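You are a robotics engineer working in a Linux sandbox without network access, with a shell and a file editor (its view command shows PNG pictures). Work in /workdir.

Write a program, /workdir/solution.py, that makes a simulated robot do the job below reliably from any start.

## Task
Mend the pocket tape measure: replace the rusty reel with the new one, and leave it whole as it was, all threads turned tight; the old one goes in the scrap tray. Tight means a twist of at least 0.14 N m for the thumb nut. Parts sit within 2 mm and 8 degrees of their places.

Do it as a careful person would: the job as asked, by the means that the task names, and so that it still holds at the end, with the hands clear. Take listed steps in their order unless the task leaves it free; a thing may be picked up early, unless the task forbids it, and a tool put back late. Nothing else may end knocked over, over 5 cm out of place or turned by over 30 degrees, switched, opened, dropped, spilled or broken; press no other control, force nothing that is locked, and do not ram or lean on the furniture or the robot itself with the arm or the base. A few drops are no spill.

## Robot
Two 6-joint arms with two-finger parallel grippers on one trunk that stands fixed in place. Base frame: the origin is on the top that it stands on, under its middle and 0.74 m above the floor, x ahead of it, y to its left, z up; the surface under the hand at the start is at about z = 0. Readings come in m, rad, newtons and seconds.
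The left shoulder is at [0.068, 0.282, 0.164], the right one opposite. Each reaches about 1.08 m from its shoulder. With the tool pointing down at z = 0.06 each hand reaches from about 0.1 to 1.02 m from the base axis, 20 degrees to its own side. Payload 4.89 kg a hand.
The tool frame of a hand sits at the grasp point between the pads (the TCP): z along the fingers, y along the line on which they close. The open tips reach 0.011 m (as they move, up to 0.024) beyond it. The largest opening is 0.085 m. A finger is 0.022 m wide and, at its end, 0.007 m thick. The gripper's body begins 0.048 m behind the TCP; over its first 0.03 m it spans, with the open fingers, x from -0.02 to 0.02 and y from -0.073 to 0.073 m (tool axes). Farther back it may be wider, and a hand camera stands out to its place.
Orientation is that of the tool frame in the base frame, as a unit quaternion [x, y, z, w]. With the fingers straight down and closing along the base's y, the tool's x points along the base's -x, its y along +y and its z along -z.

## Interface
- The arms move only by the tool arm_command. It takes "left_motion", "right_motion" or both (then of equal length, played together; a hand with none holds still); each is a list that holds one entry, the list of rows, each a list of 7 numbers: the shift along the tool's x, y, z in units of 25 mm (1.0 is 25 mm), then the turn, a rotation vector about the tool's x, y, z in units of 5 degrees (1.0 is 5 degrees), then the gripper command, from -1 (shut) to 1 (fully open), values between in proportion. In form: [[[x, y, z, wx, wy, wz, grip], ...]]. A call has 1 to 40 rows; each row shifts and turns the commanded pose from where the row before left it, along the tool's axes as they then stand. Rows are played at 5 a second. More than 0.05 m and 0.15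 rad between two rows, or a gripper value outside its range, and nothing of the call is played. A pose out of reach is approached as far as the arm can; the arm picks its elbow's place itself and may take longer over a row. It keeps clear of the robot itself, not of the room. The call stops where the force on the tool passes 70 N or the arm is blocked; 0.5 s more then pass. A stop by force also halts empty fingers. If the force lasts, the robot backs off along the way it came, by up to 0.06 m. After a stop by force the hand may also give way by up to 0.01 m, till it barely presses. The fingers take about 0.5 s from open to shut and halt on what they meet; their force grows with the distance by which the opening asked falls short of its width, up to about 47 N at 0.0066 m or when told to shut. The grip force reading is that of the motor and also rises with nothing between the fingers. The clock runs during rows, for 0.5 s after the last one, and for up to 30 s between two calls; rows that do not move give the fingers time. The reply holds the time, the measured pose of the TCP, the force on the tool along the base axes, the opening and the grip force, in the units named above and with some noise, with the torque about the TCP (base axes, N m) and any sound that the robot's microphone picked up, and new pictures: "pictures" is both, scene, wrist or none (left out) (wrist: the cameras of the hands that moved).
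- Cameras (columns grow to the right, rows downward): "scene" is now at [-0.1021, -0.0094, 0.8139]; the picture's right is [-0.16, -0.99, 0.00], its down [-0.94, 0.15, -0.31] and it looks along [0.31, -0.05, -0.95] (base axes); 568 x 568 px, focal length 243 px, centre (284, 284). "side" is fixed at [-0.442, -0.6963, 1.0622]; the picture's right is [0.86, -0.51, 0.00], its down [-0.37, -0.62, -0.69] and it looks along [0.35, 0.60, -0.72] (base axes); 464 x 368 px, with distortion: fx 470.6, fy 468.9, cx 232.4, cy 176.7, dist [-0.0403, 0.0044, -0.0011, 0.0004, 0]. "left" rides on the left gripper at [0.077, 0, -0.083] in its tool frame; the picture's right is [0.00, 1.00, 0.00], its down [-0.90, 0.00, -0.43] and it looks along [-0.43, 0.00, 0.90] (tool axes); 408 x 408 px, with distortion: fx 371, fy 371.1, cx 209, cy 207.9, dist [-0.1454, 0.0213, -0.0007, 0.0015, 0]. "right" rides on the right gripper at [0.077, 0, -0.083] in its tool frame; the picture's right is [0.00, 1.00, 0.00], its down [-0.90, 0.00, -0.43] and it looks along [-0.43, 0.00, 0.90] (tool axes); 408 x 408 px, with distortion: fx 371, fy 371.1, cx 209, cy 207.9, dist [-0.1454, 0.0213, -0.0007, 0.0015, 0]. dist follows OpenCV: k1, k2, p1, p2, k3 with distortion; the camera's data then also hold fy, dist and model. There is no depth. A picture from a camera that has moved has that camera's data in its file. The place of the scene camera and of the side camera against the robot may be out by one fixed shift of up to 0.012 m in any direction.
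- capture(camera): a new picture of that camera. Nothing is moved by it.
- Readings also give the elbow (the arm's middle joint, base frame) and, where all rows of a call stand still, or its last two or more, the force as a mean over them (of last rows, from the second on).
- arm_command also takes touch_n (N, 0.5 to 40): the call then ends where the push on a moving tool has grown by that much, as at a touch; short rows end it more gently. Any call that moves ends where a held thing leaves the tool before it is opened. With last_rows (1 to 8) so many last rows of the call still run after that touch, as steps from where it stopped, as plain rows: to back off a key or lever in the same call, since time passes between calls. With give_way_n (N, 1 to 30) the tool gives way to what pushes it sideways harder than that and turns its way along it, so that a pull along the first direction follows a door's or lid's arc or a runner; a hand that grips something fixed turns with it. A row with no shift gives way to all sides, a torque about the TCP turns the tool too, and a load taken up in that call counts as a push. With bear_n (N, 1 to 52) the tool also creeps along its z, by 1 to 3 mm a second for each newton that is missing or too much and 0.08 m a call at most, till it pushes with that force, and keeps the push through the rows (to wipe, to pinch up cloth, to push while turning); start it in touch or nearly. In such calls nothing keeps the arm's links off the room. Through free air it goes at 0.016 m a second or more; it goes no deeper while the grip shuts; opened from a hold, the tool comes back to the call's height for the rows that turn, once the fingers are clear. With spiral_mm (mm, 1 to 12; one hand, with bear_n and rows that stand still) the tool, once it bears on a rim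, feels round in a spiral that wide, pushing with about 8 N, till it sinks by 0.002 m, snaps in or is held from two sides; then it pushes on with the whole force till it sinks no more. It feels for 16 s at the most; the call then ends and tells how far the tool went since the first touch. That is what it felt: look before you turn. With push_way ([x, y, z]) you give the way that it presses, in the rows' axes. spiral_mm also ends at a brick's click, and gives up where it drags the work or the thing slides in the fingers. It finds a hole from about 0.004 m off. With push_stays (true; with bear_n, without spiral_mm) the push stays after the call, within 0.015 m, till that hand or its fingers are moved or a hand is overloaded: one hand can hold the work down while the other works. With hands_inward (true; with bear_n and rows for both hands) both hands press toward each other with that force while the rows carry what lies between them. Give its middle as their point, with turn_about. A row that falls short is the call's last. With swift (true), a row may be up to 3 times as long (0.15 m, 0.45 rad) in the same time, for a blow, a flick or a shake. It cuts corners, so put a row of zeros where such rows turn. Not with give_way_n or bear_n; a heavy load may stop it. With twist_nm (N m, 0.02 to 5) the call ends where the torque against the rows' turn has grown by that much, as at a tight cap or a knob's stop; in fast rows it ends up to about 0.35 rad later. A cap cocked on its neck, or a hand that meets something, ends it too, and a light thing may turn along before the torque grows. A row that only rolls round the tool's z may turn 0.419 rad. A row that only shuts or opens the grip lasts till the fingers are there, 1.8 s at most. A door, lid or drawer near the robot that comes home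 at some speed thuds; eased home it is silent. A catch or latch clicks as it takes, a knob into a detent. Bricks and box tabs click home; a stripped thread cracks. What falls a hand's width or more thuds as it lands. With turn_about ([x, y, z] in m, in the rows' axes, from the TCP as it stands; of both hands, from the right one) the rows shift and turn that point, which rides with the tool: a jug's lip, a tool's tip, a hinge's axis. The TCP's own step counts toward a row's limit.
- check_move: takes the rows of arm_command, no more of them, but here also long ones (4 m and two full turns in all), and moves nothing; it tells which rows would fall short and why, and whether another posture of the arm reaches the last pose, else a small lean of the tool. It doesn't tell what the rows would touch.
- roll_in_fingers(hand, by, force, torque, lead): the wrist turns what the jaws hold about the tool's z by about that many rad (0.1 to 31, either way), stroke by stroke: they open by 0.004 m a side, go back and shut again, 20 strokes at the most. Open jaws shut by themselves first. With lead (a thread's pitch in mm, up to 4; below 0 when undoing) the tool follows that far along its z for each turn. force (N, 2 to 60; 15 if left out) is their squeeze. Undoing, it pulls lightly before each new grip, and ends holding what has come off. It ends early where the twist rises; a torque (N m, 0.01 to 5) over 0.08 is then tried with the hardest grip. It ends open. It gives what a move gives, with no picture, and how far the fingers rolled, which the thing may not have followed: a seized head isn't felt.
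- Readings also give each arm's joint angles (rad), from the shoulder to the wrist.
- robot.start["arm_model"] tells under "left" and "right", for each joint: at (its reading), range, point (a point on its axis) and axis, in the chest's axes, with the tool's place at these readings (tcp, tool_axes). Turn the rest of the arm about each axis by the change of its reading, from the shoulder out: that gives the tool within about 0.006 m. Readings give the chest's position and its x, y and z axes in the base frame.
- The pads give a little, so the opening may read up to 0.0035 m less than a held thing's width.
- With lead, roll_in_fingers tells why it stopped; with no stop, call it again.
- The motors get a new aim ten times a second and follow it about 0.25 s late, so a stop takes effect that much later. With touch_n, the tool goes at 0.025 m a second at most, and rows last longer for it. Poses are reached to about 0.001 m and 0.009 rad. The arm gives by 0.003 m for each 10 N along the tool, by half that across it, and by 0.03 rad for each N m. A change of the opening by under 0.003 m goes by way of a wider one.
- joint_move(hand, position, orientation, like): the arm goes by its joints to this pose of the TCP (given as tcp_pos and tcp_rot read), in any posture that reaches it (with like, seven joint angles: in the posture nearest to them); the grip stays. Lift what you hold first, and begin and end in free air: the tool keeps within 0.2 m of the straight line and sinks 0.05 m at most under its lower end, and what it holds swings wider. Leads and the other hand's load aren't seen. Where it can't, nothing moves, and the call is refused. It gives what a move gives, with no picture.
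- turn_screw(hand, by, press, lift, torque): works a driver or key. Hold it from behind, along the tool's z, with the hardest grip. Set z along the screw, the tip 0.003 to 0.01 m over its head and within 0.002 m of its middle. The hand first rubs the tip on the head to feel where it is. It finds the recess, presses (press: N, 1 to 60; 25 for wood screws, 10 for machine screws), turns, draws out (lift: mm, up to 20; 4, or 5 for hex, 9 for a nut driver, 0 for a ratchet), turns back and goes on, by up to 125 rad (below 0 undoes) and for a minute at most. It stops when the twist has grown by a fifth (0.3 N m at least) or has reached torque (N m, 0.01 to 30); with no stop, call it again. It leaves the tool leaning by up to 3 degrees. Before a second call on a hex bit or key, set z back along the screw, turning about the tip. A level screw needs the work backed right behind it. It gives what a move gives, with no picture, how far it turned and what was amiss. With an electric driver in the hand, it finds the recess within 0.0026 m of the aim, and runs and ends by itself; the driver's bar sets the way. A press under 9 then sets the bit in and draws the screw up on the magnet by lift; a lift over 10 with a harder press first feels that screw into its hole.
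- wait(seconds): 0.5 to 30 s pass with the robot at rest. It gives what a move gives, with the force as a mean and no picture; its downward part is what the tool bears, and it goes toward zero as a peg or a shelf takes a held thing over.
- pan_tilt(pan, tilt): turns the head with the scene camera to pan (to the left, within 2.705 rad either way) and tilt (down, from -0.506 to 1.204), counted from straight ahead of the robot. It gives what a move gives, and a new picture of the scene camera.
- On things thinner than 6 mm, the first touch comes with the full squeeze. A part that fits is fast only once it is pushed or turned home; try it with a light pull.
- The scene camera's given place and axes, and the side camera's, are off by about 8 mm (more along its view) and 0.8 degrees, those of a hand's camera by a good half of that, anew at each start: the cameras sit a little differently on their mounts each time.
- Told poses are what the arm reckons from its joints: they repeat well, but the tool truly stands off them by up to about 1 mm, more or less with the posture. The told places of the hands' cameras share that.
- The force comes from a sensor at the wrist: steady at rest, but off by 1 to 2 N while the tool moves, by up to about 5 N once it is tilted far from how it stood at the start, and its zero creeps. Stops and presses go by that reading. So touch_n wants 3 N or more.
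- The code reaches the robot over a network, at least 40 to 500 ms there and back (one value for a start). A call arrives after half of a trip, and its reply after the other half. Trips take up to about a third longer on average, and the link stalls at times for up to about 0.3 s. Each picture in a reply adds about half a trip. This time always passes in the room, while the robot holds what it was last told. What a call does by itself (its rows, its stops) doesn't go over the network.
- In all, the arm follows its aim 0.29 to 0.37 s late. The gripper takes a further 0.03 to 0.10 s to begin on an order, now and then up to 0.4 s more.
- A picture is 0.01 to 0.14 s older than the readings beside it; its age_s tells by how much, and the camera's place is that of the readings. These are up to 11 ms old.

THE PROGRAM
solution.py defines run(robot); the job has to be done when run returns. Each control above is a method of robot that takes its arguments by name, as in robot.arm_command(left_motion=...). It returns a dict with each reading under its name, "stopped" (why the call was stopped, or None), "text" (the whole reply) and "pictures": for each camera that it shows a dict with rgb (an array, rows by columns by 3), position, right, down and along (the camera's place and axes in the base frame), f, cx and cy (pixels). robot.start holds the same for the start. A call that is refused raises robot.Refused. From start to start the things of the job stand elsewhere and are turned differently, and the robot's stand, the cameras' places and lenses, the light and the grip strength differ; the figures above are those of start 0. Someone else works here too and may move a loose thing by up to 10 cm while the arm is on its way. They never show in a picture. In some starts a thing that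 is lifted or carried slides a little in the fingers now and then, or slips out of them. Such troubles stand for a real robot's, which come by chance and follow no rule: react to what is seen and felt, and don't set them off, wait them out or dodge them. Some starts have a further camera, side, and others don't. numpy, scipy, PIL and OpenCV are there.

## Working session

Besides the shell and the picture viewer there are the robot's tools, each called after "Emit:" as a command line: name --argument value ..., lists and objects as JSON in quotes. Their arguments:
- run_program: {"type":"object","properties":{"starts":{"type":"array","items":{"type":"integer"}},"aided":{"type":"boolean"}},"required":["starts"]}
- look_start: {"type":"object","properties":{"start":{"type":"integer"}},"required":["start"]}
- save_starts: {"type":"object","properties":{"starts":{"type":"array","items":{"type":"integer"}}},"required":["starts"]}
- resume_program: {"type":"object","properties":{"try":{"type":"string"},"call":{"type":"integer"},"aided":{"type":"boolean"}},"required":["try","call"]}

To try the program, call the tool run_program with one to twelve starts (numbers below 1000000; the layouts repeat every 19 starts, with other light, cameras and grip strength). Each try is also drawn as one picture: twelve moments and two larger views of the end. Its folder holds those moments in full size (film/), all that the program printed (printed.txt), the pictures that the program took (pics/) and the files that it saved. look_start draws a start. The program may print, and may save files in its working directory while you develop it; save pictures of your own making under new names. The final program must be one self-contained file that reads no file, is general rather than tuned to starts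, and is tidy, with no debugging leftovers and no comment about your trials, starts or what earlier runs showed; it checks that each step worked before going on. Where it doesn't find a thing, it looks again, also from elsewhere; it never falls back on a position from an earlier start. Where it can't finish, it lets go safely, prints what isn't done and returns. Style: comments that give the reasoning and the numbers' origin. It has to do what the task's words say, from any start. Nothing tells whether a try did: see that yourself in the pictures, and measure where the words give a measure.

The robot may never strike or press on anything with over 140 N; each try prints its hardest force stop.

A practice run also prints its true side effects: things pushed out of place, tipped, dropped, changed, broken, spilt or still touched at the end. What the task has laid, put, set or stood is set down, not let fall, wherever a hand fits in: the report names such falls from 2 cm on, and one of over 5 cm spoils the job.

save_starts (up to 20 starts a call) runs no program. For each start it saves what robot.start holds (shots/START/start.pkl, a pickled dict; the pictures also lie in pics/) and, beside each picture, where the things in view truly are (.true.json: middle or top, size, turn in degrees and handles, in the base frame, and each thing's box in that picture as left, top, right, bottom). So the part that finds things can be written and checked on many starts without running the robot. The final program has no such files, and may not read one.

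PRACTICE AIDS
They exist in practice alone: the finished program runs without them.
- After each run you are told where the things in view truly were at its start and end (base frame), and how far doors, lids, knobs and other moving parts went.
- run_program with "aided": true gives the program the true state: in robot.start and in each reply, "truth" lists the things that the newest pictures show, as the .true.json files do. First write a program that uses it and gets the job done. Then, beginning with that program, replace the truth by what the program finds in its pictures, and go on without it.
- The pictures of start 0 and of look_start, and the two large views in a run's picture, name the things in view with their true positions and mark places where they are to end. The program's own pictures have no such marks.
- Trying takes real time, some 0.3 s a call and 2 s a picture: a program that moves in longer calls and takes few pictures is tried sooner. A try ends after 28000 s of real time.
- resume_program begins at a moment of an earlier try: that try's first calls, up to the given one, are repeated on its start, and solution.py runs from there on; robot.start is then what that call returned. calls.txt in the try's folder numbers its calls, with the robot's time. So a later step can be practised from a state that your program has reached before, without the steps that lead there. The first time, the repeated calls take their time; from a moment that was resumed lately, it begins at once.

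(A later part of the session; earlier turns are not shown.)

```bash
cd /workdir; sed -n 1,420p src/d_job.py
```

```text
# --------------------------------------------------------------------------------------
# Handling the parts.
# --------------------------------------------------------------------------------------

@dataclass(eq=False)
class Grip:
    """How a part is held from above."""
    height: float       # of the TCP over the part's foot
    width: float        # what the opening then reads
    opening: float      # to pass over it
    turns: np.ndarray   # tool yaws against the part's that suit, the best first
    radius: float       # of the part with all that stands out
    lean: float = 0.0   # of the hand against the part's axis
    tipped: tuple = ()  # lean and bank at which a part that lies the wrong way up is put down, so that it topples


ANY_TURN = rad(np.arange(0.0, 360, 15))
# The fingertips stay 4 mm over the nut's foot.
NUT_GRIP = Grip(0.0285, 0.0192, 0.034, ANY_TURN, 0.012)
# Pairs of facets face each other at these yaws.
COVER_GRIP = Grip(0.024, 0.0575, 0.074, rad([-50, -30, 130, 150, -10, 170, -70, 110, -90, 90]), 0.043)
# The fingertips stay over the case's lip, and these yaws keep them off the tail.
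REEL_GRIP = Grip(0.0338, 0.0445, 0.062, rad([-50, -35, -65, -20, -85, 130, 145, 115, 160, 95, -5, 175]), 0.048)
BY_NUT = Grip(NUT_SEAT + NUT_GRIP.height, 0.0192, 0.034, ANY_TURN, 0.048)
BY_POST = Grip(0.052, 0.005, 0.025, ANY_TURN, 0.048)
# The nut topples off its side from 30 degrees on and off its face from 60, a reel from 22 and 68. Over the
# table the hand can lean 48 degrees away from its camera and about 30 toward it.
TOPPLE = (rad(-48), 0.0)
LYING_NUT_GRIP = Grip(0.030, 0.0192, 0.034, rad([0, 180, 90, 270]), 0.04, 0.0, TOPPLE)
UPTURNED_NUT_GRIP = Grip(0.0285, 0.0192, 0.034, ANY_TURN, 0.04, rad(28), TOPPLE)
# These yaws bring the tail to the top.
UPTURNED_REEL_GRIP = Grip(0.031, 0.0445, 0.062, rad([50, 35, 65, 20, 85]), 0.048, rad(35), TOPPLE)
# By the upper 12 mm of its faces, which stand over the post. It falls past a finger that opens this wide.
STANDING_GRIP = Grip(0.0574, REEL_HEIGHT, 0.07, rad([0, 180]), 0.048, 0.0, (0.0, rad(-35)))
# The ways in which a fallen part may show, and the grip for each.
TUMBLED_NUT = {FALLEN_NUT: NUT_GRIP, NUT_ON_SIDE: LYING_NUT_GRIP}
TUMBLED_RUSTY = {RUSTY_REEL: REEL_GRIP, RUSTY_ON_EDGE: STANDING_GRIP}
TUMBLED_NEW = {NEW_REEL: REEL_GRIP, UPTURNED_REEL: UPTURNED_REEL_GRIP, NEW_ON_EDGE: STANDING_GRIP}

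LEANS = rad([0, 15, -15, 28, -28])      # a hand that takes and puts with the same lean leaves the part flat
LOOK_OPENING = 0.074        # the fingers are out of the camera's way
CAMERA_OUT, CAMERA_UP = 0.077, 0.083
CARRY = 0.04                # a carried part's foot: just over the post, so a slip is a short fall
STAND_BACK = 0.05           # from this far behind its goal the camera sees past what is carried
# Where the right hand surveys from, as (x, y, yaw); the left hand mirrors it.
SURVEY = [(0.2, -0.2, -90), (0.22, 0.08, -90), (0.22, 0.2, 0), (0.22, -0.12, 0)]


class Part:
    """A loose thing and what is known of it."""

    def __init__(self, name, look, grip=None, tumbled=None):
        self.name, self.looks, self.grip, self.tumbled = name, [look], grip, tumbled
        self.look = look        # how it last showed
        self.place = None       # where it was last seen or put
        self.apart = False      # it lies by itself, not on the case
        self.blocked = []       # tool yaws at which the fingers did not get down to it
        self.facing = None      # where its top looks, if it was laid on its side

    def shunned(self, yaws):
        """1 for a yaw that brings the fingers down where they were blocked, 0 for one square to that."""
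        return sum(np.cos(yaws - yaw) ** 4 for yaw in self.blocked)


def longest_run(yaws, clear):
    runs = [run for run in np.split(np.arange(len(yaws)), np.flatnonzero(np.diff(clear.astype(int))) + 1)
            if clear[run[0]]]
    return yaws[max(runs, key=len)] if runs else yaws[:0]


def backed_off(state):
    """Drawn back along the fingers, until they are clear of the part."""
    return np.r_[state[:3] - 0.045 * tool_axes(state)[:, 2], state[3:]]


def stand_back(state, foot=0.0):
    """Where a load waits before it goes to this state, at which its foot is at that height."""
    return pose(state[:3] - STAND_BACK * unit(state[3]), state[2] - foot + CARRY, *state[3:])


class Bench:
    """The table with its loose things, and one hand at a time that looks at them and moves them."""

    def __init__(self, robot):
        self.hands = make_hands(robot)
        self.hand = self.hands[1]
        self.case = Part("tape measure", CLOSED_CASE, BY_NUT)
        self.nut = Part("thumb nut", NUT, NUT_GRIP, TUMBLED_NUT)
        self.cover = Part("cover", COVER, COVER_GRIP)
        self.rusty = Part("rusty reel", RUSTY_REEL, REEL_GRIP, TUMBLED_RUSTY)
        self.new = Part("new reel", NEW_REEL, REEL_GRIP, TUMBLED_NEW)
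        self.tray = Part("scrap tray", SCRAP_TRAY)
        self.case.apart = self.new.apart = True
        self.table = ground((0.15, 0), 0.4, 0.005)
        self.bare = None        # where the table was seen bare
        self.views = []         # the last ones from close by
        self.held, self.held_at = None, None
        self.slant = (0.0, 0.0)     # the lean and bank at which what is held is to be put down
        self.fallen = None      # a part that may not lie flat

    def use(self, hand):
        if hand is not self.hand:
            self.hand.park()
            self.hand = hand
            hand.to_gate()

    def others(self, part):
        return [other for other in (self.case, self.nut, self.cover, self.rusty, self.new)
                if other not in (part, self.fallen) and other.apart and other.place is not None]

    # ---- looking
    def looks(self, part):
        return part is self.fallen and part.tumbled or part.looks

    def hide_leaflet(self, view):
        if self.hand.leaflet is not None and view.tcp[2] > 0.1:
            view.hide(leaflet_corners(self.hand.leaflet))
        return view

    def survey(self):
        """Views of all the table from high up; they also tell where the leaflet stands and what is bare."""
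        hand, views = self.hand, []
        hand.opening = FULL_OPENING
        if hand.state[2] < TRAVEL_Z - 0.01:
            hand.to_gate()
        for x, y, yaw in SURVEY:
            xy = (x, -hand.side * y)
            yaws = hand.yaws(xy, rad(1))
            hand.travel(pose(xy, TRAVEL_Z, yaws[abs(wrap(yaws + hand.side * rad(yaw))).argmin()]), TRAVEL_Z)
            views.append(View(hand))
        if hand.leaflet is None:
            hand.leaflet = hand.other.leaflet = find_leaflet(views)
        views = [self.hide_leaflet(view) for view in views]
        self.bare = np.max([view.sample("bare", self.table) for view in views], 0)
        return views

    def viewpoints(self, xy, lowest, radius):
        """The lowest states from which the camera sees past the mast within radius of xy, at one height and slant."""
        hand, along = self.hand, np.linspace(0, 0.75, 12)[:, None]
        for z in [z for z in (HOVER_Z, 0.11, 0.15, 0.21, 0.27, TRAVEL_Z) if z >= lowest]:
            best = []
            for slant in rad([28, 15, 38]):
                ahead = CAMERA_OUT - (z + CAMERA_UP - 0.015) * np.tan(slant)
                states = np.array([pose(xy[:2] - ahead * unit(yaw)[:2], z, yaw) for yaw in hand.yaws(xy, rad(10))])
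                eyes = states[:, :3] + CAMERA_OUT * unit(states[:, 3]) + CAMERA_UP * UP
                sight = eyes + along[..., None] * ([*xy[:2], 0.015] - eyes)
                free = np.min([segment_distance(sight, np.array(a), np.array(b)) - r - along * radius
                               for a, b, r in MAST], (0, 1))
                states = states[(hand.clearance(states, LOOK_OPENING) > 0.004) & (free > 0.006)]
                best = states if len(states) > len(best) + 6 or not len(best) else best
            if len(best) >= 4:
                return best
        raise Trouble(f"the {hand.name} hand has no view of {np.round(xy[:2], 2)}")

    def look_from(self, state):
        self.hand.opening = LOOK_OPENING
        self.hand.travel(state)
        return self.hide_leaflet(View(self.hand))

    def look(self, xy, lowest=HOVER_Z, turn=0.0, radius=0.02):
        """A view of xy, from about the present yaw or from one that differs by turn."""
        states = self.viewpoints(xy, lowest, radius)
        return self.look_from(states[abs(abs(states[:, 3] - self.hand.state[3]) - turn).argmin()])

    def walk_round(self, states):
        """Four views spread over these viewpoints, from the nearer end on."""
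        states = states[np.linspace(0.1 * len(states), 0.9 * len(states) - 1, 4).astype(int)]
        first, last = abs(states[[0, -1], 3] - self.hand.state[3])
        return [self.look_from(state) for state in (states if first < last else states[::-1])]

    def rough(self, views, part, centre, half, wrong=()):
        """(score, look, place) for each way in which the part may show, the likeliest first."""
        taken = [other.place for other in self.others(part)] + list(wrong) if part.grip else []
        found = [(look, *detect(views, look, 0.0, centre, half, taken)) for look in self.looks(part)]
        return sorted(((score, look, place) for look, place, score in found if score > 0.2), key=lambda f: -f[0])

    def calibrate(self, view, part, look, place):
        """Walk the camera round a part to learn how the camera sits, if that promises to tell much more
        than is known: a large part and a wide arc tell most. Says whether it did."""
        hand, states = self.hand, self.viewpoints(place, HOVER_Z, part.grip.radius)
        worth = look.radius * min(np.ptp(states[:, 3]), rad(200))
        if worth < 1.25 * hand.calibration:
            return False
        views = [view, *self.walk_round(states)]
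        # A view from higher up tells the camera's slant, and from off to a side its turn about the fingers.
        high = min(self.viewpoints(place, states[0, 2] + 0.06, part.grip.radius),
                   key=lambda state: abs(abs(state[3] - hand.state[3]) - rad(60)))
        aside = np.array([pose(high[:3] + by * unit(high[3] + np.pi / 2), *high[2:]) for by in (0.05, -0.05, 0)])
        views.append(self.look_from(aside[np.argmax(hand.clearance(aside, LOOK_OPENING) > 0.004)]))
        found = [detect([view], look, place[Z], place, 0.03) for view in views]
        if (np.median([score for _, score in found]) > 0.3
                and calibrate(views, look, np.median([place for place, _ in found], 0))):
            hand.calibration = worth
        return True

    def close_look(self, part, turn):
        """Measure the part near where it is thought to be, following it if it lies off to a side."""
        walked = False
        for _ in range(4):
            view = self.look(part.place, HOVER_Z, turn, part.grip.radius)
            found = self.rough([view], part, part.place, 0.14)
            if not found:
                return False
            for _, look, place in found:
                place[Z] = 0.0 if part is self.case else floor_under([view], look, place)
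            if not walked and distance(found[0][2], part.place) < 0.03 and self.calibrate(view, part, *found[0][1:]):
                if not self.hand.calibration:
                    return False
                walked, turn = True, 0.0
                continue
            fits = [(*measure([view], look, detect([view], look, place[Z], place, 0.02)[0]), look, score)
                    for score, look, place in found]
            place, agree, look, score = max(fits, key=lambda f: f[1] + 0.3 * f[3])
            if agree < 0.4:
                place = found[0][2]
            moved = distance(place, part.place)
            if agree < 0.4 and moved < 0.025:
                return False
            part.place, turn = place, 0.0
            if moved < 0.025:
                part.look, self.views = look, [view]
                return True
        return False

    def look_round(self, part):
        """Measure a part that may lie askew or on top of another, following it if it lies off to a side."""
        def alike(look):
            """A reel's hub is like the nut and its rim like the label; the case shows the parts that are in it."""
            return [other.place for other in self.others(part) if part is self.case
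                    or part is self.nut and other.grip is REEL_GRIP or look is NEW_ON_EDGE and other is self.cover]

        # Views from several sides only agree once it is known how the camera sits.
        for other in self.others(part):
            if not self.hand.calibration and distance(other.place, part.place) > 0.06:
                if self.room(self.hand, other.place):
                    self.close_look(other, 0.0)
        for _ in range(2):
            self.views = self.walk_round(self.viewpoints(part.place, 0.11, part.grip.radius))
            place, sure, look = max([(*find_askew(self.views, look, part.place, alike(look)), look)
                                     for look in self.looks(part)], key=lambda f: f[1])
            if sure < 0.53:
                return False
            moved, part.place, part.look = distance(place, part.place), place, look
            if moved < 0.04:
                return True
        return False

    def locate(self, part):
        """Find a part exactly. Where it is not where it was, search ever wider, with both hands."""
        last, wrong = part.place, []
        for search in ("close", "close", "near", "near", "survey", "again", "other hand", "again"):
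            if search == "other hand":
                self.use(self.hand.other)
                wrong = []
            if search == "near" and last is not None:
                found = self.rough([self.look(last, 0.21, rad(100))], part, last, 0.19, wrong)
            elif search in ("survey", "other hand", "again"):
                views = views if search == "again" else self.survey()
                found = self.rough(views, part, (0.12, 0), 0.42, wrong)
            else:
                found = [(1, None, last)] if last is not None else []
            if found:
                part.place = found[0][2]
                if self.look_round(part) if part is self.fallen else self.close_look(part, rad(70) if wrong else 0.0):
                    return
                wrong.append(found[0][2] if search != "close" else np.full(2, np.inf))
        part.place, self.fallen = last, self.fallen or part
        raise Trouble(f"the {part.name} was not found")

    def locate_tray(self):
        """The tray is too large for a close view, and a few mm are of no matter."""
        for search in ("near", "near", "survey", "other hand"):
            if search == "other hand":
                self.use(self.hand.other)
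            if search == "near" and self.tray.place is not None:
                found = self.rough([self.look(self.tray.place, 0.21)], self.tray, self.tray.place, 0.19)
            else:
                found = self.rough(self.survey(), self.tray, (0.12, 0), 0.42)
            if found:
                settled = self.tray.place is not None and distance(found[0][2], self.tray.place) < 0.03
                self.tray.place = found[0][2]
                if settled or search != "near":
                    return
        raise Trouble("the scrap tray was not found")

    # ---- choosing
    def room(self, hand, xy):
        """The share of all yaws at which the hand can work at xy and look at it past a load."""
        states = np.array([pose(xy, COVER_GRIP.height, yaw) for yaw in hand.yaws(xy, rad(20))])
        behind = hand.clearance([stand_back(state) for state in states], 0.06, hand.other.park_state())
        return float(((hand.column_clearance(states, LOOK_OPENING) > 0.002) & (behind > 0.002)).mean())

    def suits(self, part, spot):
        return True

    def free_spot(self, part, near, hands):
        """A bare spot, clear of the other parts, that is close to near and roomy for all these hands."""
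        # Up to 15 mm of a tray's shiny side mirror the wood.
        radius = max(part.grip.radius, 0.025) + 0.015
        free = cv2.filter2D(self.bare, -1, ring_kernel(0, radius, 0.005), borderType=cv2.BORDER_CONSTANT) > 0.99
        spots = self.table[::3, ::3][free[::3, ::3]]
        for other in self.others(part) + [self.tray] * (self.tray.place is not None):
            apart = radius + (other.grip.radius + 0.008 if other.grip else 0.082)
            spots = spots[np.linalg.norm(spots[:, :2] - other.place[:2], axis=1) > apart]
        best = (-np.inf, None)
        for spot in sorted(spots, key=lambda spot: distance(spot, near)):
            cost = 2 * distance(spot, near)
            if 0.85 - cost <= best[0]:
                break
            room = min(self.room(hand, spot) for hand in hands)
            if room > 0.2 and min(room, 0.85) - cost > best[0] and self.suits(part, spot):
                best = (min(room, 0.85) - cost, spot)
        if best[1] is None:
            raise Trouble(f"no free spot for the {part.name}")
        return best[1]

    def grip_states(self, hand, grip, place, turns, lean, bank=0.0):
        """The states that hold a part at place, and the clearance of each."""
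        yaws = hand.in_range(turns, place)
        reach = tip_reach(grip.width)
        # A leaning hand keeps its fingertips where they were, and a little higher for their lower corner.
        tip = place[:3] + (grip.height - reach + 0.005 * abs(np.sin(lean))) * UP
        states = np.array([pose(tip, tip[2], yaw, lean, bank) for yaw in yaws])
        states[:, :3] -= reach * tool_axes(states)[..., 2]
        return states, hand.column_clearance(states, grip.opening)

    def put_states(self, hand, grip, goal, turns, lean, bank=0.0):
        """The same for a goal from which the hand first stands back to look."""
        states, room = self.grip_states(hand, grip, goal, turns, lean, bank)
        behind = [stand_back(state, goal[Z]) for state in states]
        return states, np.minimum(room, hand.clearance(behind, grip.width, hand.other.park_state()))

    def way(self, hand, part, goal, lean=0.0):
        """The best pair of states to take a part and to put it at goal (x, y, z and perhaps yaw), or None."""
        grip, free_yaw = part.grip, len(goal) == 3
        takes, take_room = self.grip_states(hand, grip, part.place, part.place[YAW] + grip.turns, lean)
        # The case goes back to where it lay, however tight that is.
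        states = self.grip_states if part is self.case else self.put_states
        puts, put_room = states(hand, grip, goal, ANY_TURN if free_yaw else goal[YAW] + grip.turns, lean)
        # What blocked the fingers may be the mast or the leaflet, nearer than was thought.
        take_room -= 0.003 * len(part.blocked)
        room = np.minimum(take_room[:, None], put_room)
        if not free_yaw:
            room[~np.eye(len(room), dtype=bool)] = -1
        rank = 0 if grip.turns is ANY_TURN else np.arange(len(takes))[:, None]
        turning = abs(takes[:, 3:4] - puts[:, 3]) + abs(takes[:, 3:4] - hand.state[3])
        merit = np.minimum(room, 0.015) - 0.001 * rank - 0.0004 * turning - 0.03 * part.shunned(takes[:, 3:4])
        merit = np.where(room > 0, merit, -np.inf)
        take, put = np.unravel_index(merit.argmax(), merit.shape)
        return (takes[take], puts[put]) if room[take, put] > 0 else None

    # ---- taking and putting
    def held_place(self):
        """Where the held part is, by the measured pose."""
        yaw = self.hand.yaw
        return np.r_[self.hand.position + spin(yaw) @ self.held_at[:3], yaw + self.held_at[YAW], 0, 0]

    def note_held(self, place):
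        yaw = self.hand.yaw
        self.held_at = np.r_[spin(-yaw) @ (place[:3] - self.hand.position), wrap(place[YAW] - yaw)]

    def take(self, part, state):
        """Close the fingers on a part, and see how it sits in them while its height is still known."""
        hand, grip = self.hand, part.grip
        hand.opening = grip.opening
        hand.travel(pose(state, max(state[2] + 0.02, HOVER_Z), *state[3:]))
        stopped = hand.run(hand.line(state, 0.004) + hand.still(), touch_n=5)
        if stopped or np.linalg.norm(hand.position - state[:3]) > 0.003:
            part.blocked.append(state[3])
            raise Trouble(f"the fingers did not get down to the {part.name}")
        hand.fingers(0)
        if abs(hand.width - grip.width) > 0.004:
            raise Trouble(f"the grip on the {part.name} failed")
        place, agree = fit([View(hand)], part.look, part.place, (X, Y, YAW), (12, 6, 3, 2))
        self.held, self.slant, hand.load, part.blocked = part, state[4:], grip.radius, []
        self.note_held(place if agree > 0.3 else part.place)
        if part.place[Z] == 0:
            self.bare[np.linalg.norm(self.table - part.place[:3], axis=-1) < part.look.radius + 0.01] = 1

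    def lift(self, foot=CARRY):
        """Straight up and slowly, as the part may have to slide off the post."""
        hand, low = self.hand, self.hand.state[2]
        hand.rise(foot - self.held_at[Z], 0.006)
        if not hand.holding:
            if hand.width > 0.002:      # a rim that was caught along with the part goes back down
                hand.feel_down(low, low)
            raise Trouble(f"the {self.held.name} slipped out")

    def state_for(self, goal, put):
        """The state near put that brings the held part, as it sits in the fingers, to goal."""
        yaw = put[3] if len(goal) == 3 else put[3] + wrap(goal[YAW] - self.held_at[YAW] - put[3])
        return np.r_[goal[:3] - spin(yaw) @ self.held_at[:3], yaw, put[4:]]

    def carry(self, state):
        """To above this state, with the load at its carrying height."""
        height = CARRY - self.held_at[Z]
        self.hand.travel(pose(state, height, *state[3:]), height)

    def view_past_load(self, state):
        """Look at the goal from behind it, and check that the load still sits as it was taken."""
        part = self.held
        self.carry(stand_back(state))
        view, expected = View(self.hand), self.held_place()
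        place, agree = fit([view], part.look, expected, (X, Y, YAW), (10, 6, 3, 2))
        firm = agree > 0.25 and distance(place, expected) < 0.001
        if firm:
            self.note_held(place)
        outline = circle(part.grip.width / 2 + 0.002, 16)[0]
        if part is self.cover:
            outline = np.c_[SHELL, np.zeros(len(SHELL))]
        elif part.grip is REEL_GRIP:    # with the hook at the end of its tail
            outline = np.r_[outline, [[0.039, -0.02, 0], [0.039, -0.031, 0]]]
        view.hide(to_base(at_heights(1.04 * outline, -0.002, part.look.top + 0.001), place))
        return view, firm

    def let_go(self):
        hand, part = self.hand, self.held
        hand.unload()
        part.place = self.held_place()
        hand.fingers(part.grip.opening)
```

```bash
cd /workdir; sed -n 420,760p src/d_job.py
```

```text
        hand.fingers(part.grip.opening)
        self.held, hand.load = None, 0.0
        hand.rise(HOVER_Z)

    def set_down(self, state):
        """Lower the load until it rests, so that it does not fall; a part that slid rests sooner."""
        hand = self.hand
        self.carry(state)
        touched = hand.feel_down(state[2] + 0.006, state[2] - 0.005)
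        if not hand.holding:
            raise Trouble(f"the {self.held.name} slipped out")
        if not touched or hand.position[2] > state[2] + 0.012:
            raise Trouble(f"the {self.held.name} did not come to rest where it should")
        self.let_go()

    def lay_aside(self, near, hands=None):
        """Put the load on a free spot, after a look that it is still free."""
        hand, part = self.hand, self.held
        for _ in range(6):
            spot = self.free_spot(part, near, hands or [hand])
            puts, room = self.put_states(hand, part.grip, spot, ANY_TURN, *self.slant)
            if room.max() > 0:
                merit = np.minimum(room, 0.01) - 0.001 * abs(puts[:, 3] - hand.state[3]) - (room <= 0)
                state = self.state_for(spot, puts[merit.argmax()])
                view, _ = self.view_past_load(state)
                if share([view], "bare", disc(spot, 0, part.grip.radius + 0.005)) > 0.85:
                    part.apart = True
                    return self.set_down(state)
            self.bare[np.linalg.norm(self.table - spot, axis=-1) < 0.01] = 0
        raise Trouble(f"no free spot for the {part.name}")

    def pick_up(self, part, goal, leans, refresh):
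        """Take a part with whichever hand can put it at goal(hand), with the least of these leans.

        Returns the state for putting it there, or None if there is no way.
        """
        for lean, hand in product(leans, (self.hand, self.hand.other)):
            way = self.way(hand, part, goal(hand), lean)
            if way and hand is not self.hand:
                self.use(hand)
                refresh(part)
                way = self.way(self.hand, part, goal(self.hand), lean)
            if way:
                self.take(part, way[0])
                self.lift()
                return way[1]
        return None

    def move_aside(self, part, near, refresh, hands=None):
        """Move a part to a free spot, one that suits these hands or else the one that takes it."""
        if self.pick_up(part, lambda hand: self.free_spot(part, near, hands or [hand]), LEANS, refresh) is None:
            raise Trouble(f"neither hand can take the {part.name}")
        self.lay_aside(near, hands)

    def fetch(self, part, goal, leans, refresh):
        """Take a part so that it can be put at goal, handing it on by the table if need be."""
        for handed_on in (False, True):
            refresh(part)
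            put = self.pick_up(part, lambda _: goal, leans, refresh)
            if put is not None:
                return put
            if not handed_on:
                self.move_aside(part, self.case.place, refresh, self.hands)
                refresh = self.locate
        raise Trouble(f"the {part.name} cannot be brought where it belongs")

    # ---- after a fall
    def seen_free(self, points):
        """The share of these points through which some view shows the bare table."""
        return np.max([view.sample("bare", points) for view in self.views], 0).mean()

    def askew_way(self, part):
        """The best state to take a part with the hand as askew as it is, or as there is room for, or None."""
        hand, grip, place, best = self.hand, part.grip, part.place, (-np.inf, None)
        reach, outer = tip_reach(grip.width), grip.opening / 2 + FINGER_THICKNESS
        path = np.array([[x, y, reach] for x in np.linspace(-0.5, 0.5, 8) * FINGER_WIDTH
                         for y in np.linspace(grip.width / 2 + 0.004, outer, 5)])
        for follow, upright, aside in product((1, 0.6, 0.3, 0), hand.in_range(place[YAW] + grip.turns, place),
                                              (0, -0.004, 0.004)):
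            axes = tilt_of(follow * place).as_matrix() @ tool_axes(pose((0, 0), 0, upright, grip.lean))
            yaw, lean, bank = wrap(Rotation.from_matrix(axes).as_euler("ZYX") - [upright, 0, np.pi])
            tip = to_base((grip.height - reach) * UP, place) + aside * unit(upright)
            corner = tip[2] - abs(axes[2, :2]) @ [FINGER_WIDTH / 2, outer]
            state = raised(np.r_[tip - reach * axes[:, 2], upright + yaw, lean, bank], max(0.002 - corner, 0))
            room = hand.clearance([state, backed_off(state)], grip.opening, hand.other.park_state()).min()
            free = sum(ramp(self.seen_free(state[:3] + path * [1, side, 1] @ axes.T), 0.85, 1) for side in (1, -1))
            amiss = np.linalg.norm(place[TILT_X:]) * (1 - follow) + 0.5 * abs(bank) + 15 * abs(aside)
            if part.look is NUT_ON_SIDE:    # held by its faces it can only be moved, not toppled
                amiss += 0.2 * abs(np.sin(upright - place[YAW]))
                amiss += part.facing is not None and np.cos(upright - part.facing) < 0.7
            merit = 20 * min(room, 0.01) + 0.3 * free - amiss - part.shunned(state[3])
            if room > 0 and lean < rad(37) and merit > best[0]:     # leaning more, the camera meets things
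                best = (merit, state)
        return best[1]

    def pick_out(self, part, state):
        """Take a part out of an awkward place and lay it on the free table: flat, or a quarter turn on."""
        hand, grip, turn = self.hand, part.grip, wrap(state[3] - part.place[YAW])
        by_faces = part.look is NUT_ON_SIDE and abs(np.sin(turn)) > 0.7
        hand.opening = grip.opening
        hand.travel(backed_off(state), 0.1)
        part.blocked.append(state[3])       # until it has worked
        hand.run(hand.line(state, 0.003) + hand.still(), touch_n=5)
        if np.linalg.norm(hand.position - state[:3]) > 0.004:
            hand.run(hand.line(backed_off(state), 0.02))
            raise Trouble(f"the fingers did not get down to the {part.name}")
        hand.fingers(0)
        # A tray's rim that is caught along with the part adds 2.5 mm.
        if not -0.004 < hand.width - (NUT_HEIGHT if by_faces else grip.width) < 0.001 + 0.03 * grip.width:
            raise Trouble(f"the grip on the {part.name} failed")
        facing = part.place[YAW] - np.pi / 2 if part.facing is None else part.facing
        self.held, hand.load, part.facing = part, grip.radius, None
        self.slant, under = (0.0, 0.0), part.look.top / 2
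        if grip.tipped and not by_faces:
            # The bank is toward the side that brings the top up. A tipped part rests on a corner.
            self.slant = (grip.tipped[0], grip.tipped[1] * np.sign(np.sin(state[3] - facing)))
            under = 0.0105 if part is self.nut else 0.0235
        middle = hand.axes.T @ (to_base(part.look.top / 2 * UP, part.place) - hand.position)
        self.held_at = np.r_[tool_axes(pose((0, 0), 0, 0, *self.slant)) @ middle - under * UP, -turn]
        self.lift(CARRY + (0.008 if grip.tipped else part.look.radius * np.linalg.norm(part.place[TILT_X:])))
        part.blocked = []
        hand.travel(pose(hand.state, hand.state[2], hand.state[3]), hand.state[2])
        self.lay_aside(part.place)
        if grip.lean:
            part.facing = hand.state[3]


# --------------------------------------------------------------------------------------
# The job. The case is light and loose. While the nut runs free, the hand that turns it also presses
# it on the table, whose friction holds about 0.007 N m for each newton. That cannot tighten it, for
# the nut slides in the pads from 13 N on; so for the last part the other hand pins the case.
# --------------------------------------------------------------------------------------

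RUN_PRESS = 10                          # holds against the free thread, which takes 0.03 N m
THREAD_TURNS, LOOSE_NUT = 6.1, 0.031    # the nut is off after that many turns, and then rests at this height
TIGHT = 0.14 + 0.06                     # what the task asks, and twice the error of the torque reading
FIRM = 0.3                              # a little under the twist at which the pads ride over the nut's corners
# The holder's shut fingers come from the side and set their lower edge on the cover's square corner,
# the only spot that is far enough from the nut. Banked by 50 degrees, its upper knuckle clears the
# other gripper by 2 cm and its lower one a tray's rim by 1 cm. 30 N hold over 0.3 N m.
CORNER, PIN_RADIUS, PIN_BANK, PIN_FORCE = rad(-43), 0.034, rad(50), 30
ROOMY = 0.55                            # over half of all yaws: room for half a turn, and for one of two opposite grips
SWING = rad(45)                         # of the hand beside the holder: one flat of the eight-sided nut


@dataclass
class Stance:
    """How both hands stand to tighten the nut."""
    turner: Hand
    yaw: float          # of the turner, in the middle of its swing
    toward: float       # the direction from the nut to the holder
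    turn: float         # how far the case must first be turned clockwise to bring its corner there
    pin: np.ndarray     # the holder's state at the touch
    ready: np.ndarray   # its upright state, with the wrist in the same place, from which it swings in
    room: float
    merit: float


class Job(Bench):
    """The steps of the repair and how far they have got."""

    def __init__(self, robot):
        super().__init__(robot)
        self.home = None            # where the tape measure lay
        self.nut_top = None         # TCP height at which shut fingers touched the seated nut
        self.turns_out = 0.0
        self.tried = []             # stances that did not work
        self.nut_on = True
        self.stuck = False          # the nut is too tight for one hand to undo
        self.scrapped = self.renewed = self.jammed = self.shut = self.tight = self.shifted = self.finished = False

    def begin(self):
        for hand in self.hands:
            hand.rise(TRAVEL_Z + 0.02, 0.045)
        self.hand.other.park()
        views = self.survey()
        for part in (self.new, self.case, self.tray):
            found = self.rough(views, part, (0.12, 0), 0.42)
            part.place = found[0][2] if found else None

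    def inspect(self, part=None):
        """See where the case is and what is on it; a part named is on it and gets its place from it."""
        self.locate(self.case)
        self.nut_on = self.case.look is CLOSED_CASE and nut_shows(self.views[0], self.case.place)
        self.case.grip = BY_NUT if self.nut_on else BY_POST
        self.renewed |= self.case.look is NEW_IN_CASE
        if self.home is None:
            self.home = self.case.place.copy()
        if part:
            part.place = self.seat(part)

    def seat(self, part):
        foot = {self.nut: LOOSE_NUT, self.cover: CASE_RIM}.get(part, CASE_FLOOR)
        return self.case.place + [0, 0, foot, 0, 0, 0]

    def step(self):
        """Look at the case, and do what its state calls for next."""
        if self.bare is None:
            self.begin()
        if self.case.place is not None and self.home is None:
            self.use(self.roomier_hand())
        if self.fallen:
            return self.recover(self.fallen)
        self.inspect()
        look, place = self.case.look, self.case.place
        self.shut &= self.nut_on
        if self.tight:
            self.put_back()
        elif (self.shut or self.stuck) and self.stance(place):
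            self.use_both_hands(self.stance(place))
        elif self.room(self.roomier_hand(), place) < ROOMY or self.nut_on and not self.stance(place):
            self.shifted = True
            self.move_aside(self.case, place, lambda _: self.inspect())
        elif self.nut_on and self.room(self.hand, place) < ROOMY:
            self.use(self.hand.other)
        elif self.nut_on:
            self.screw_home() if self.renewed and not self.jammed else self.unscrew()
        elif look is CLOSED_CASE:
            self.fit_part(self.nut) if self.renewed and not self.jammed else self.take_cover_off()
        elif look is NEW_IN_CASE:
            self.jammed = False
            self.fit_part(self.cover)
        elif look is RUSTY_IN_CASE or not self.scrapped:
            self.scrap()
        else:
            self.fit_part(self.new)

    def recover(self, part):
        """See how a fallen part lies, and put that right unless it lies flat and free."""
        if part is self.nut:
            self.inspect()
            # From one side a nut that lies beside the post may look like one that is on it.
            part.apart = not (self.nut_on and nut_shows(self.look(self.case.place, turn=np.pi), self.case.place))
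            part.looks = [NUT, FALLEN_NUT]
        if part.apart:
            self.locate(part)
            look, place = part.look, part.place
            if part.tumbled and not (look is FALLEN_NUT and part.grip is UPTURNED_NUT_GRIP):
                part.grip = part.tumbled[look]
            askew = look.radius * np.linalg.norm(place[TILT_X:]) > 0.002 or place[Z] > TRAY_FLOOR + 0.003
            may_stay = part is self.case or part is self.rusty and self.in_tray()
            if part.grip.tipped or askew or not may_stay and self.seen_free(around(look, place)) < 0.85:
                state = self.askew_way(part)
                if state is not None:
                    self.shifted |= part is self.case
                    self.pick_out(part, state)
                elif part.grip.tipped or askew:
                    self.use(self.hand.other)
                    raise Trouble(f"no room to take the {part.name}")
            if part.grip.tipped:
                return      # the next look shows how it has come to lie
        elif part is self.nut:
            part.grip = NUT_GRIP
        self.fallen = None

    def roomier_hand(self):
        return max((self.hand, self.hand.other),
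                   key=lambda hand: min(self.room(hand, self.case.place), 0.7) + 0.05 * (hand is self.hand))

    # ---- the nut
    def sweep(self):
        """The lowest and highest yaw between which the hand can turn on the nut."""
        yaws = self.hand.yaws(self.case.place)
        states = [pose(self.case.place, BY_NUT.height - 0.005, yaw) for yaw in yaws]
        yaws = longest_run(yaws, self.hand.column_clearance(states, BY_NUT.opening) > 0.002)
        if len(yaws) < 20:
            raise Trouble("no room to turn the nut")
        return yaws[0], yaws[-1]

    def grip_nut(self, yaw):
        """Take hold of the nut where it sits on the post."""
        hand = self.hand
        state = pose(self.case.place, BY_NUT.height + 0.0005, yaw)
        hand.opening = BY_NUT.opening
        above = pose(state, HOVER_Z, hand.state[3])
        if hand.state[2] < HOVER_Z + 0.005 and distance(hand.state, state) < 0.004:
            hand.run(hand.line(above) + hand.roll(yaw - above[3]))
        else:
            hand.travel(pose(state, HOVER_Z, yaw))
        if hand.run(hand.line(state, 0.004) + hand.still(), touch_n=5):
            raise Trouble("the fingers did not get down to the nut")
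        hand.fingers(0)
        if abs(hand.width - BY_NUT.width) > 0.003:
            raise Trouble("the grip on the nut failed")

    def release_nut(self):
        """A press leaves the true aim unknown by some mm; in free air the measured pose tells it again."""
        hand = self.hand
        hand.unload()
        hand.fingers(BY_NUT.opening)
        hand.rise(HOVER_Z)
        hand.trust_readings(1)

    def stroke(self, way):
        """One stroke on the nut, off (1) or on (-1). Returns how far it went on its thread, and how far
        the case turned along instead."""
        hand, before = self.hand, self.case.place[YAW]
        low, high = self.sweep()
        # Strokes that are no multiple of a half turn centre the nut from ever other sides.
        angle = max(angle for angle in rad([90, 135, 225, 270, 315]) if angle <= high - low)
        self.grip_nut(low if way > 0 else high)
        # The still rows give the press time to build up.
        stopped = hand.run(hand.still(4) + hand.roll(way * angle), bear_n=RUN_PRESS)
        if stopped:
            raise Trouble(f"turning the nut was stopped ({stopped})")
        self.release_nut()
        self.inspect()
        along = (way * (self.case.place[YAW] - before) + rad(20)) % (2 * np.pi) - rad(20)
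        self.turns_out += way * (angle - along) / (2 * np.pi)
        return angle - along, along

    def turn_case(self, angle):
        """With no press on it the case follows the nut."""
        low, high = self.sweep()
        angle = np.clip(angle, low - high, high - low)
        self.grip_nut(np.clip(self.hand.state[3], max(low, low - angle), min(high, high - angle)))
        self.hand.run(self.hand.roll(angle, 0.2))
        self.release_nut()

    def touch_nut(self):
        """The height at which shut fingers touch the top of the nut."""
        hand = self.hand
        hand.rise(HOVER_Z)
        hand.opening = 0
        hand.travel(pose(self.case.place, HOVER_Z, np.clip(hand.state[3], *self.sweep())))
        seated = NUT_SEAT + NUT_HEIGHT + tip_reach(0)
        touched = hand.feel_down(seated + 0.008, seated - 0.004)
        height = hand.position[2]
        hand.rise(HOVER_Z)
        if not touched:
            raise Trouble("the nut was not felt")
        return height

    def unscrew(self):
        """Turn the nut off its thread and lay it aside."""
        hand, nut = self.hand, self.nut
        if self.nut_top is None:
            self.nut_top = self.touch_nut()
        while self.turns_out < THREAD_TURNS + 0.6:
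            self.stuck = self.stroke(1)[0] < rad(30)
            if self.stuck or not self.nut_on:
```

```bash
cd /workdir; sed -n 760,1060p src/d_job.py
```

```text
            if self.stuck or not self.nut_on:
                return
        nut.place = self.seat(nut)
        self.take(nut, pose(nut.place, LOOSE_NUT + NUT_GRIP.height, hand.state[3]))
        # A short lift shows whether the case still hangs on the nut.
        hand.rise(hand.state[2] + 0.006, 0.003)
        view = View(hand)
        heights = [measure([view], CLOSED_CASE, self.case.place * [1, 1, 0, 1, 1, 1] + [0, 0, z, 0, 0, 0])[1]
                   for z in (0, 0.006)]
        if heights[1] > heights[0]:
            hand.feel_down(hand.state[2], hand.state[2] - 0.009)
            self.let_go()
            self.turns_out = 0.0
            raise Trouble("the nut was not off yet")
        self.case.looks = [CLOSED_CASE, RUSTY_IN_CASE, EMPTY_CASE, NEW_IN_CASE]
        self.lift()
        self.lay_aside(self.case.place)

    def screw_home(self):
        """Run the nut down until the case turns along with it, and check that it is as low as it was."""
        while self.turns_out > -3:
            went, along = self.stroke(-1)
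            if not self.nut_on:
                return
            if went < rad(30) or along > rad(45) and self.turns_out < 1:
                break
        self.turns_out = 0.0
        self.jammed = self.touch_nut() > self.nut_top + 0.0013
        if self.jammed:
            raise Trouble("the nut does not go down")
        self.shut = True

    def stance(self, place, margin=0.002):
        """The best way for both hands to meet at the case, or None. The case can be turned to suit it."""
        toward, sides = (grid.ravel() for grid in np.meshgrid(rad(np.arange(0.0, 360, 7.5)), [1, -1]))
        # The fingertips are wide enough for a corner that is 9 degrees off.
        turns = (place[YAW] + CORNER - toward) % (2 * np.pi)
        turns[abs(wrap(turns)) < rad(9)] = 0
        pins = np.array([pose(place[:3] + PIN_RADIUS * unit(angle), NUT_SEAT, angle + side * np.pi / 2,
                              bank=side * PIN_BANK) for angle, side in zip(toward, sides)])
        axes = tool_axes(pins)
        pins[:, :3] -= tip_reach(0) * axes[..., 2] + FINGER_THICKNESS * sides[:, None] * axes[..., 1]
        wrists = pins[:, :3] - WRIST_TO_TCP * axes[..., 2]
        stances = []
        for turner in [hand for hand in self.hands if self.room(hand, place) > 0.4]:
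            holder = turner.other
            pins[:, 3] = holder.in_range(pins[:, 3], wrists)
            ready = np.array([pose(wrist, HOVER_Z, yaw) for wrist, yaw in zip(wrists, pins[:, 3])])
            work = np.array([pose(place, BY_NUT.height, yaw) for yaw in turner.in_range(toward + np.pi, place)])
            room = [FAR_X - wrists[:, 0]]
            room += [holder.clearance(states, 0, work, True) for states in np.linspace(pins, ready, 4)[:3]]
            room += [holder.clearance(raised(ready, by), 0, work) for by in np.linspace(0, TRAVEL_Z - HOVER_Z, 4)]
            for swing in (-0.55 * SWING, 0.55 * SWING):
                swung = work + [0, 0, 0, swing, 0, 0]
                room += [turner.clearance(swung, BY_NUT.opening, pins, True),
                         turner.column_clearance(swung, BY_NUT.opening)]
            room = np.min(room, 0)
            # 25 mm of room are plenty; what spares a turn of the case or a change of hands is worth some of it.
            merit = np.minimum(room, 0.025) - 0.005 * (turns > 0) - 0.0003 * turns - 0.01 * (turner is not self.hand)
            for tried in self.tried:
                merit -= 0.025 * (tried.turner is turner) * (abs(wrap(toward - tried.toward)) < rad(25))
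            stances += [Stance(turner, work[k, 3], toward[k], turns[k], pins[k].copy(), ready[k], room[k], merit[k])
                        for k in np.flatnonzero(room > margin)]
        return max(stances, key=lambda stance: stance.merit, default=None)

    def suits(self, part, spot):
        return part is not self.case or (max(self.room(hand, spot) for hand in self.hands) > ROOMY + 0.1
                                         and self.stance(np.r_[spot, 0], 0.01) is not None)

    def use_both_hands(self, stance):
        """Tighten the nut, or break it loose, while the other hand pins the case."""
        hand, holder = self.hand, self.hand.other
        if stance.turner is not hand:
            return self.use(stance.turner)
        if stance.turn:
            return self.turn_case(-stance.turn)     # clockwise, which cannot loosen the nut
        self.tried.append(stance)
        self.stuck = False
        self.grip_nut(stance.yaw + SWING / 2)
        holder.opening = 0
        try:
            holder.travel(pose(stance.ready, TRAVEL_Z, stance.ready[3]), TRAVEL_Z)
            holder.travel(stance.ready)
            self.pin_case(holder, stance.pin)
            worked = self.tighten(stance.yaw) if self.shut else self.loosen(stance.yaw)
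            self.tight = worked and self.shut
        finally:
            hand.fingers(0.025)
            if abs(holder.state[5]) > 0.03:
                holder.rise(stance.pin[2] + 0.008, 0.005)
                holder.run(holder.line(stance.ready, 0.02))
                holder.trust_readings(1)
            holder.travel(pose(holder.state, max(TRAVEL_Z, holder.state[2]), holder.state[3]))
            holder.park()
            self.release_nut()
        if not worked:
            raise Trouble("the nut did not get tight" if self.shut else "the nut did not come loose")
        self.tried.pop()

    def pin_case(self, holder, pin):
        """Swing the holder in, feel for the cover and press on it. The arm's give keeps up the press."""
        over = raised(pin, 0.008)
        stopped = holder.run(holder.line(0.85 * over + 0.15 * holder.state, 0.02) + holder.still(2))
        stopped = stopped or holder.run(holder.line(over, 0.004) + holder.still(2), touch_n=6)
        if stopped or np.linalg.norm(holder.position - over[:3]) > 0.003:
            raise Trouble(f"the {holder.name} hand did not get to the cover")
        zero = holder.push      # the reading is off by some N at this bank
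        touched = holder.run(holder.line(raised(pin, -0.006), 0.0012) + holder.still(), touch_n=4)
        if not touched or abs(holder.position[2] - pin[2]) > 0.003:
            raise Trouble(f"the {holder.name} hand did not meet the cover")
        for _ in range(3):
            missing = PIN_FORCE - (holder.push - zero)
            holder.run(holder.line(raised(holder.state, -GIVE * missing), 0.002) + holder.still())
        if abs(holder.position[2] - pin[2]) > 0.005 or holder.push - zero < 0.7 * PIN_FORCE:
            raise Trouble(f"the {holder.name} hand slid off the cover")

    def loosen(self, yaw):
        """Two strokes take the nut well past the part of the thread that binds."""
        hand, pinned = self.hand, self.hand.other.push
        for _ in range(2):
            hand.fingers(0.025)
            hand.run(hand.roll(yaw - SWING / 2 - hand.state[3]))
            hand.fingers(0)
            if hand.run(hand.roll(SWING, SWING / 10)) or hand.other.push < 0.4 * pinned or not hand.holding:
                return False
        return True

    def tighten(self, yaw):
        """Turn in small steps, with no press that would add friction, until the nut is tight.

        The nut may catch early and then go on, so the first stroke is always made in full. A weak grip
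        may never reach the firm twist; then the nut has to bear the tight one in three strokes.
        """
        hand, pinned, peaks = self.hand, self.hand.other.push, []
        while len(peaks) < 12 and sum(peak > TIGHT for peak in peaks) < 3:
            hand.fingers(0.025)
            hand.run(hand.roll(yaw + SWING / 2 - hand.state[3]))
            zero = hand.twist_at_rest(3)
            hand.fingers(0)
            peaks.append(0.0)
            for _ in range(10):
                if hand.run(hand.roll(-SWING / 10)) or hand.other.push < 0.4 * pinned or not hand.holding:
                    return False
                if hand.reading("moment")[2] - zero > TIGHT:
                    peaks[-1] = max(peaks[-1], hand.twist_at_rest() - zero)
                if peaks[-1] > FIRM and len(peaks) > 1:
                    return True
        return peaks[-1] > TIGHT

    # ---- the other parts
    def take_cover_off(self):
        self.cover.place, self.cover.apart = self.seat(self.cover), False
        self.move_aside(self.cover, self.case.place, self.inspect)

    def tray_goal(self):
        """The tray's middle, or if that is cramped a spot as far off it as the open fingers allow."""
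        spots = np.r_[self.tray.place[:2], TRAY_FLOOR] + np.r_[[[0, 0, 0]], circle(0.012, 8)[0]]
        return max(spots, key=lambda spot: min(0.008, max(
            self.put_states(hand, REEL_GRIP, spot, ANY_TURN, 0.0)[1].max() for hand in self.hands)))

    def in_tray(self):
        """The middle of a reel in the tray lies within 57 mm of the tray's, that of one beside it beyond 87."""
        return self.tray.place is not None and distance(self.rusty.place, self.tray.place) < 0.07

    def scrap(self):
        """Set the rusty reel down in the tray, and see that it lies there."""
        rusty = self.rusty
        rusty.apart = self.case.look is not RUSTY_IN_CASE
        self.locate_tray()
        if rusty.apart:
            self.locate(rusty)
            self.scrapped = self.in_tray()
            if self.scrapped:
                return
        goal = self.tray_goal()
        put = self.fetch(rusty, goal, LEANS, self.locate if rusty.apart else self.inspect)
        state = self.state_for(goal, put)
        view, _ = self.view_past_load(state)
        if share([view], "red", disc(self.tray.place, 0, 0.05, TRAY_FLOOR)) < 0.85:
            raise Trouble("the scrap tray is no longer there")
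        self.set_down(state)
        rusty.apart = True
        self.locate(rusty)
        self.scrapped = self.in_tray()

    def fit_part(self, part):
        """Bring a part over the post and lower it to its seat."""
        part.apart = True
        size = 3 if part is self.nut else 6
        put = self.fetch(part, self.seat(part)[:size], [0.0], self.locate)
        hand = self.hand
        view, firm = self.view_past_load(self.state_for(self.seat(part)[:size], put))
        if not firm:
            raise Trouble(f"the {part.name} slid in the fingers")
        place, agree = fit([view], self.case.look, self.case.place, (X, Y, YAW), (10, 6, 3, 2))
        if agree < 0.4 or distance(place, self.case.place) > 0.006:
            raise Trouble("the case is no longer there")
        self.case.place = place
        seat = self.seat(part)[:size]
        state = self.state_for(seat, put)
        self.carry(state)
        self.lower_to_seat(state, state[2] + POST_TOP + 0.002 - seat[Z])
        part.apart = False
        if part is self.nut:
            self.turns_out = THREAD_TURNS
        self.let_go()

    def lower_to_seat(self, state, over_post):
        """The cover has 0.3 mm of play on the lip, less than the arm has in its joints. A part that rests
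        too high is wiggled under a press too light to drag the case, until it drops in."""
        hand, part = self.hand, self.held
        hand.run(hand.line(pose(state, over_post, state[3]), 0.004) + hand.still())
        touched = hand.feel_down(over_post, state[2] - 0.004)
        for radius in (0.0015, 0.002, 0.0025, 0):
            gap = hand.position[2] - state[2]
            if not hand.holding:
                raise Trouble(f"the {part.name} slipped out")
            if not touched or gap < -0.002:
                if part is self.nut:    # its faces look alike, but upside down it does not take the thread
                    self.fallen, part.grip = part, UPTURNED_NUT_GRIP
                raise Trouble(f"the {part.name} did not meet its seat")
            if gap < 0.001:
                return
            if radius:
                hand.run(hand.still(2) + hand.wiggle(radius), bear_n=3)
        raise Trouble(f"the {part.name} stuck {1000 * gap:.0f} mm over its seat")

    def put_back(self):
        """Lay the tape measure as it lay: tightening has turned it, and it may have been moved for room."""
        case = self.case
        miss = wrap(self.home[YAW] - case.place[YAW])
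        if not self.shifted or distance(self.home, case.place) < 0.01:
            self.finished = abs(miss) < rad(8)
            if not self.finished:
                self.turn_case(miss)
            return
        for hand in (self.hand, self.hand.other):
            for part_of_turn in (1, 0.5, 0):
                goal = np.r_[self.home[:3], case.place[YAW] + part_of_turn * miss, 0, 0]
                way = self.way(hand, case, goal)
                if way and hand is not self.hand:
                    return self.use(hand)
                if way:
                    self.take(case, way[0])
                    self.lift()
                    return self.set_down(self.state_for(goal, way[1]))
        raise Trouble("neither hand can put the tape measure back")

    # ---- the whole
    def make_safe(self):
        """Put down what is held and get the hand clear of the table."""
        hand = self.hand
        hand.unload()
        if self.held and hand.holding:
            self.lift()
            if hand.holding:
                return self.lay_aside(self.case.place)
        if self.held:
            self.fallen, self.held.place, self.held.apart = self.held, self.held_place(), True
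        self.held, hand.load = None, 0.0
        if hand.opening == 0:
            hand.fingers(min(hand.width + 0.015, FULL_OPENING))
        hand.rise(HOVER_Z)

    def withdraw(self):
        """Leave nothing in the fingers, and lift the hand well clear of the table."""
        try:
            self.make_safe()
        except Trouble:
            self.hand.feel_down(self.hand.state[2], tip_reach(0))
            self.let_go()
        try:
            self.hand.to_gate()
        except Trouble as trouble:
            print("Trouble:", trouble)

    def not_done(self):
        return [text for done, text in (
            (self.scrapped, "the rusty reel is not in the scrap tray"), (self.renewed, "the new reel is not in"),
            (self.shut, "the tape measure is not screwed shut"), (self.tight, "the nut is not tight"),
            (self.finished, "the tape measure may not lie as it lay")) if not done]


def run(robot):
    job, troubles = Job(robot), []
    # The job takes 10 to 20 steps, and each slip adds 3 or 4.
    for _ in range(60):
        try:
            job.make_safe()
            job.step()
        except Exception as trouble:    # whatever it was, the next step begins with a safe hand and a new look
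            print("Trouble:", trouble)
            troubles.append(str(trouble))
        if job.finished or troubles and troubles.count(troubles[-1]) >= 6:
            break
    job.withdraw()
    print("Not done: " + "; ".join(job.not_done()) if job.not_done() else "The tape measure is mended.")
```

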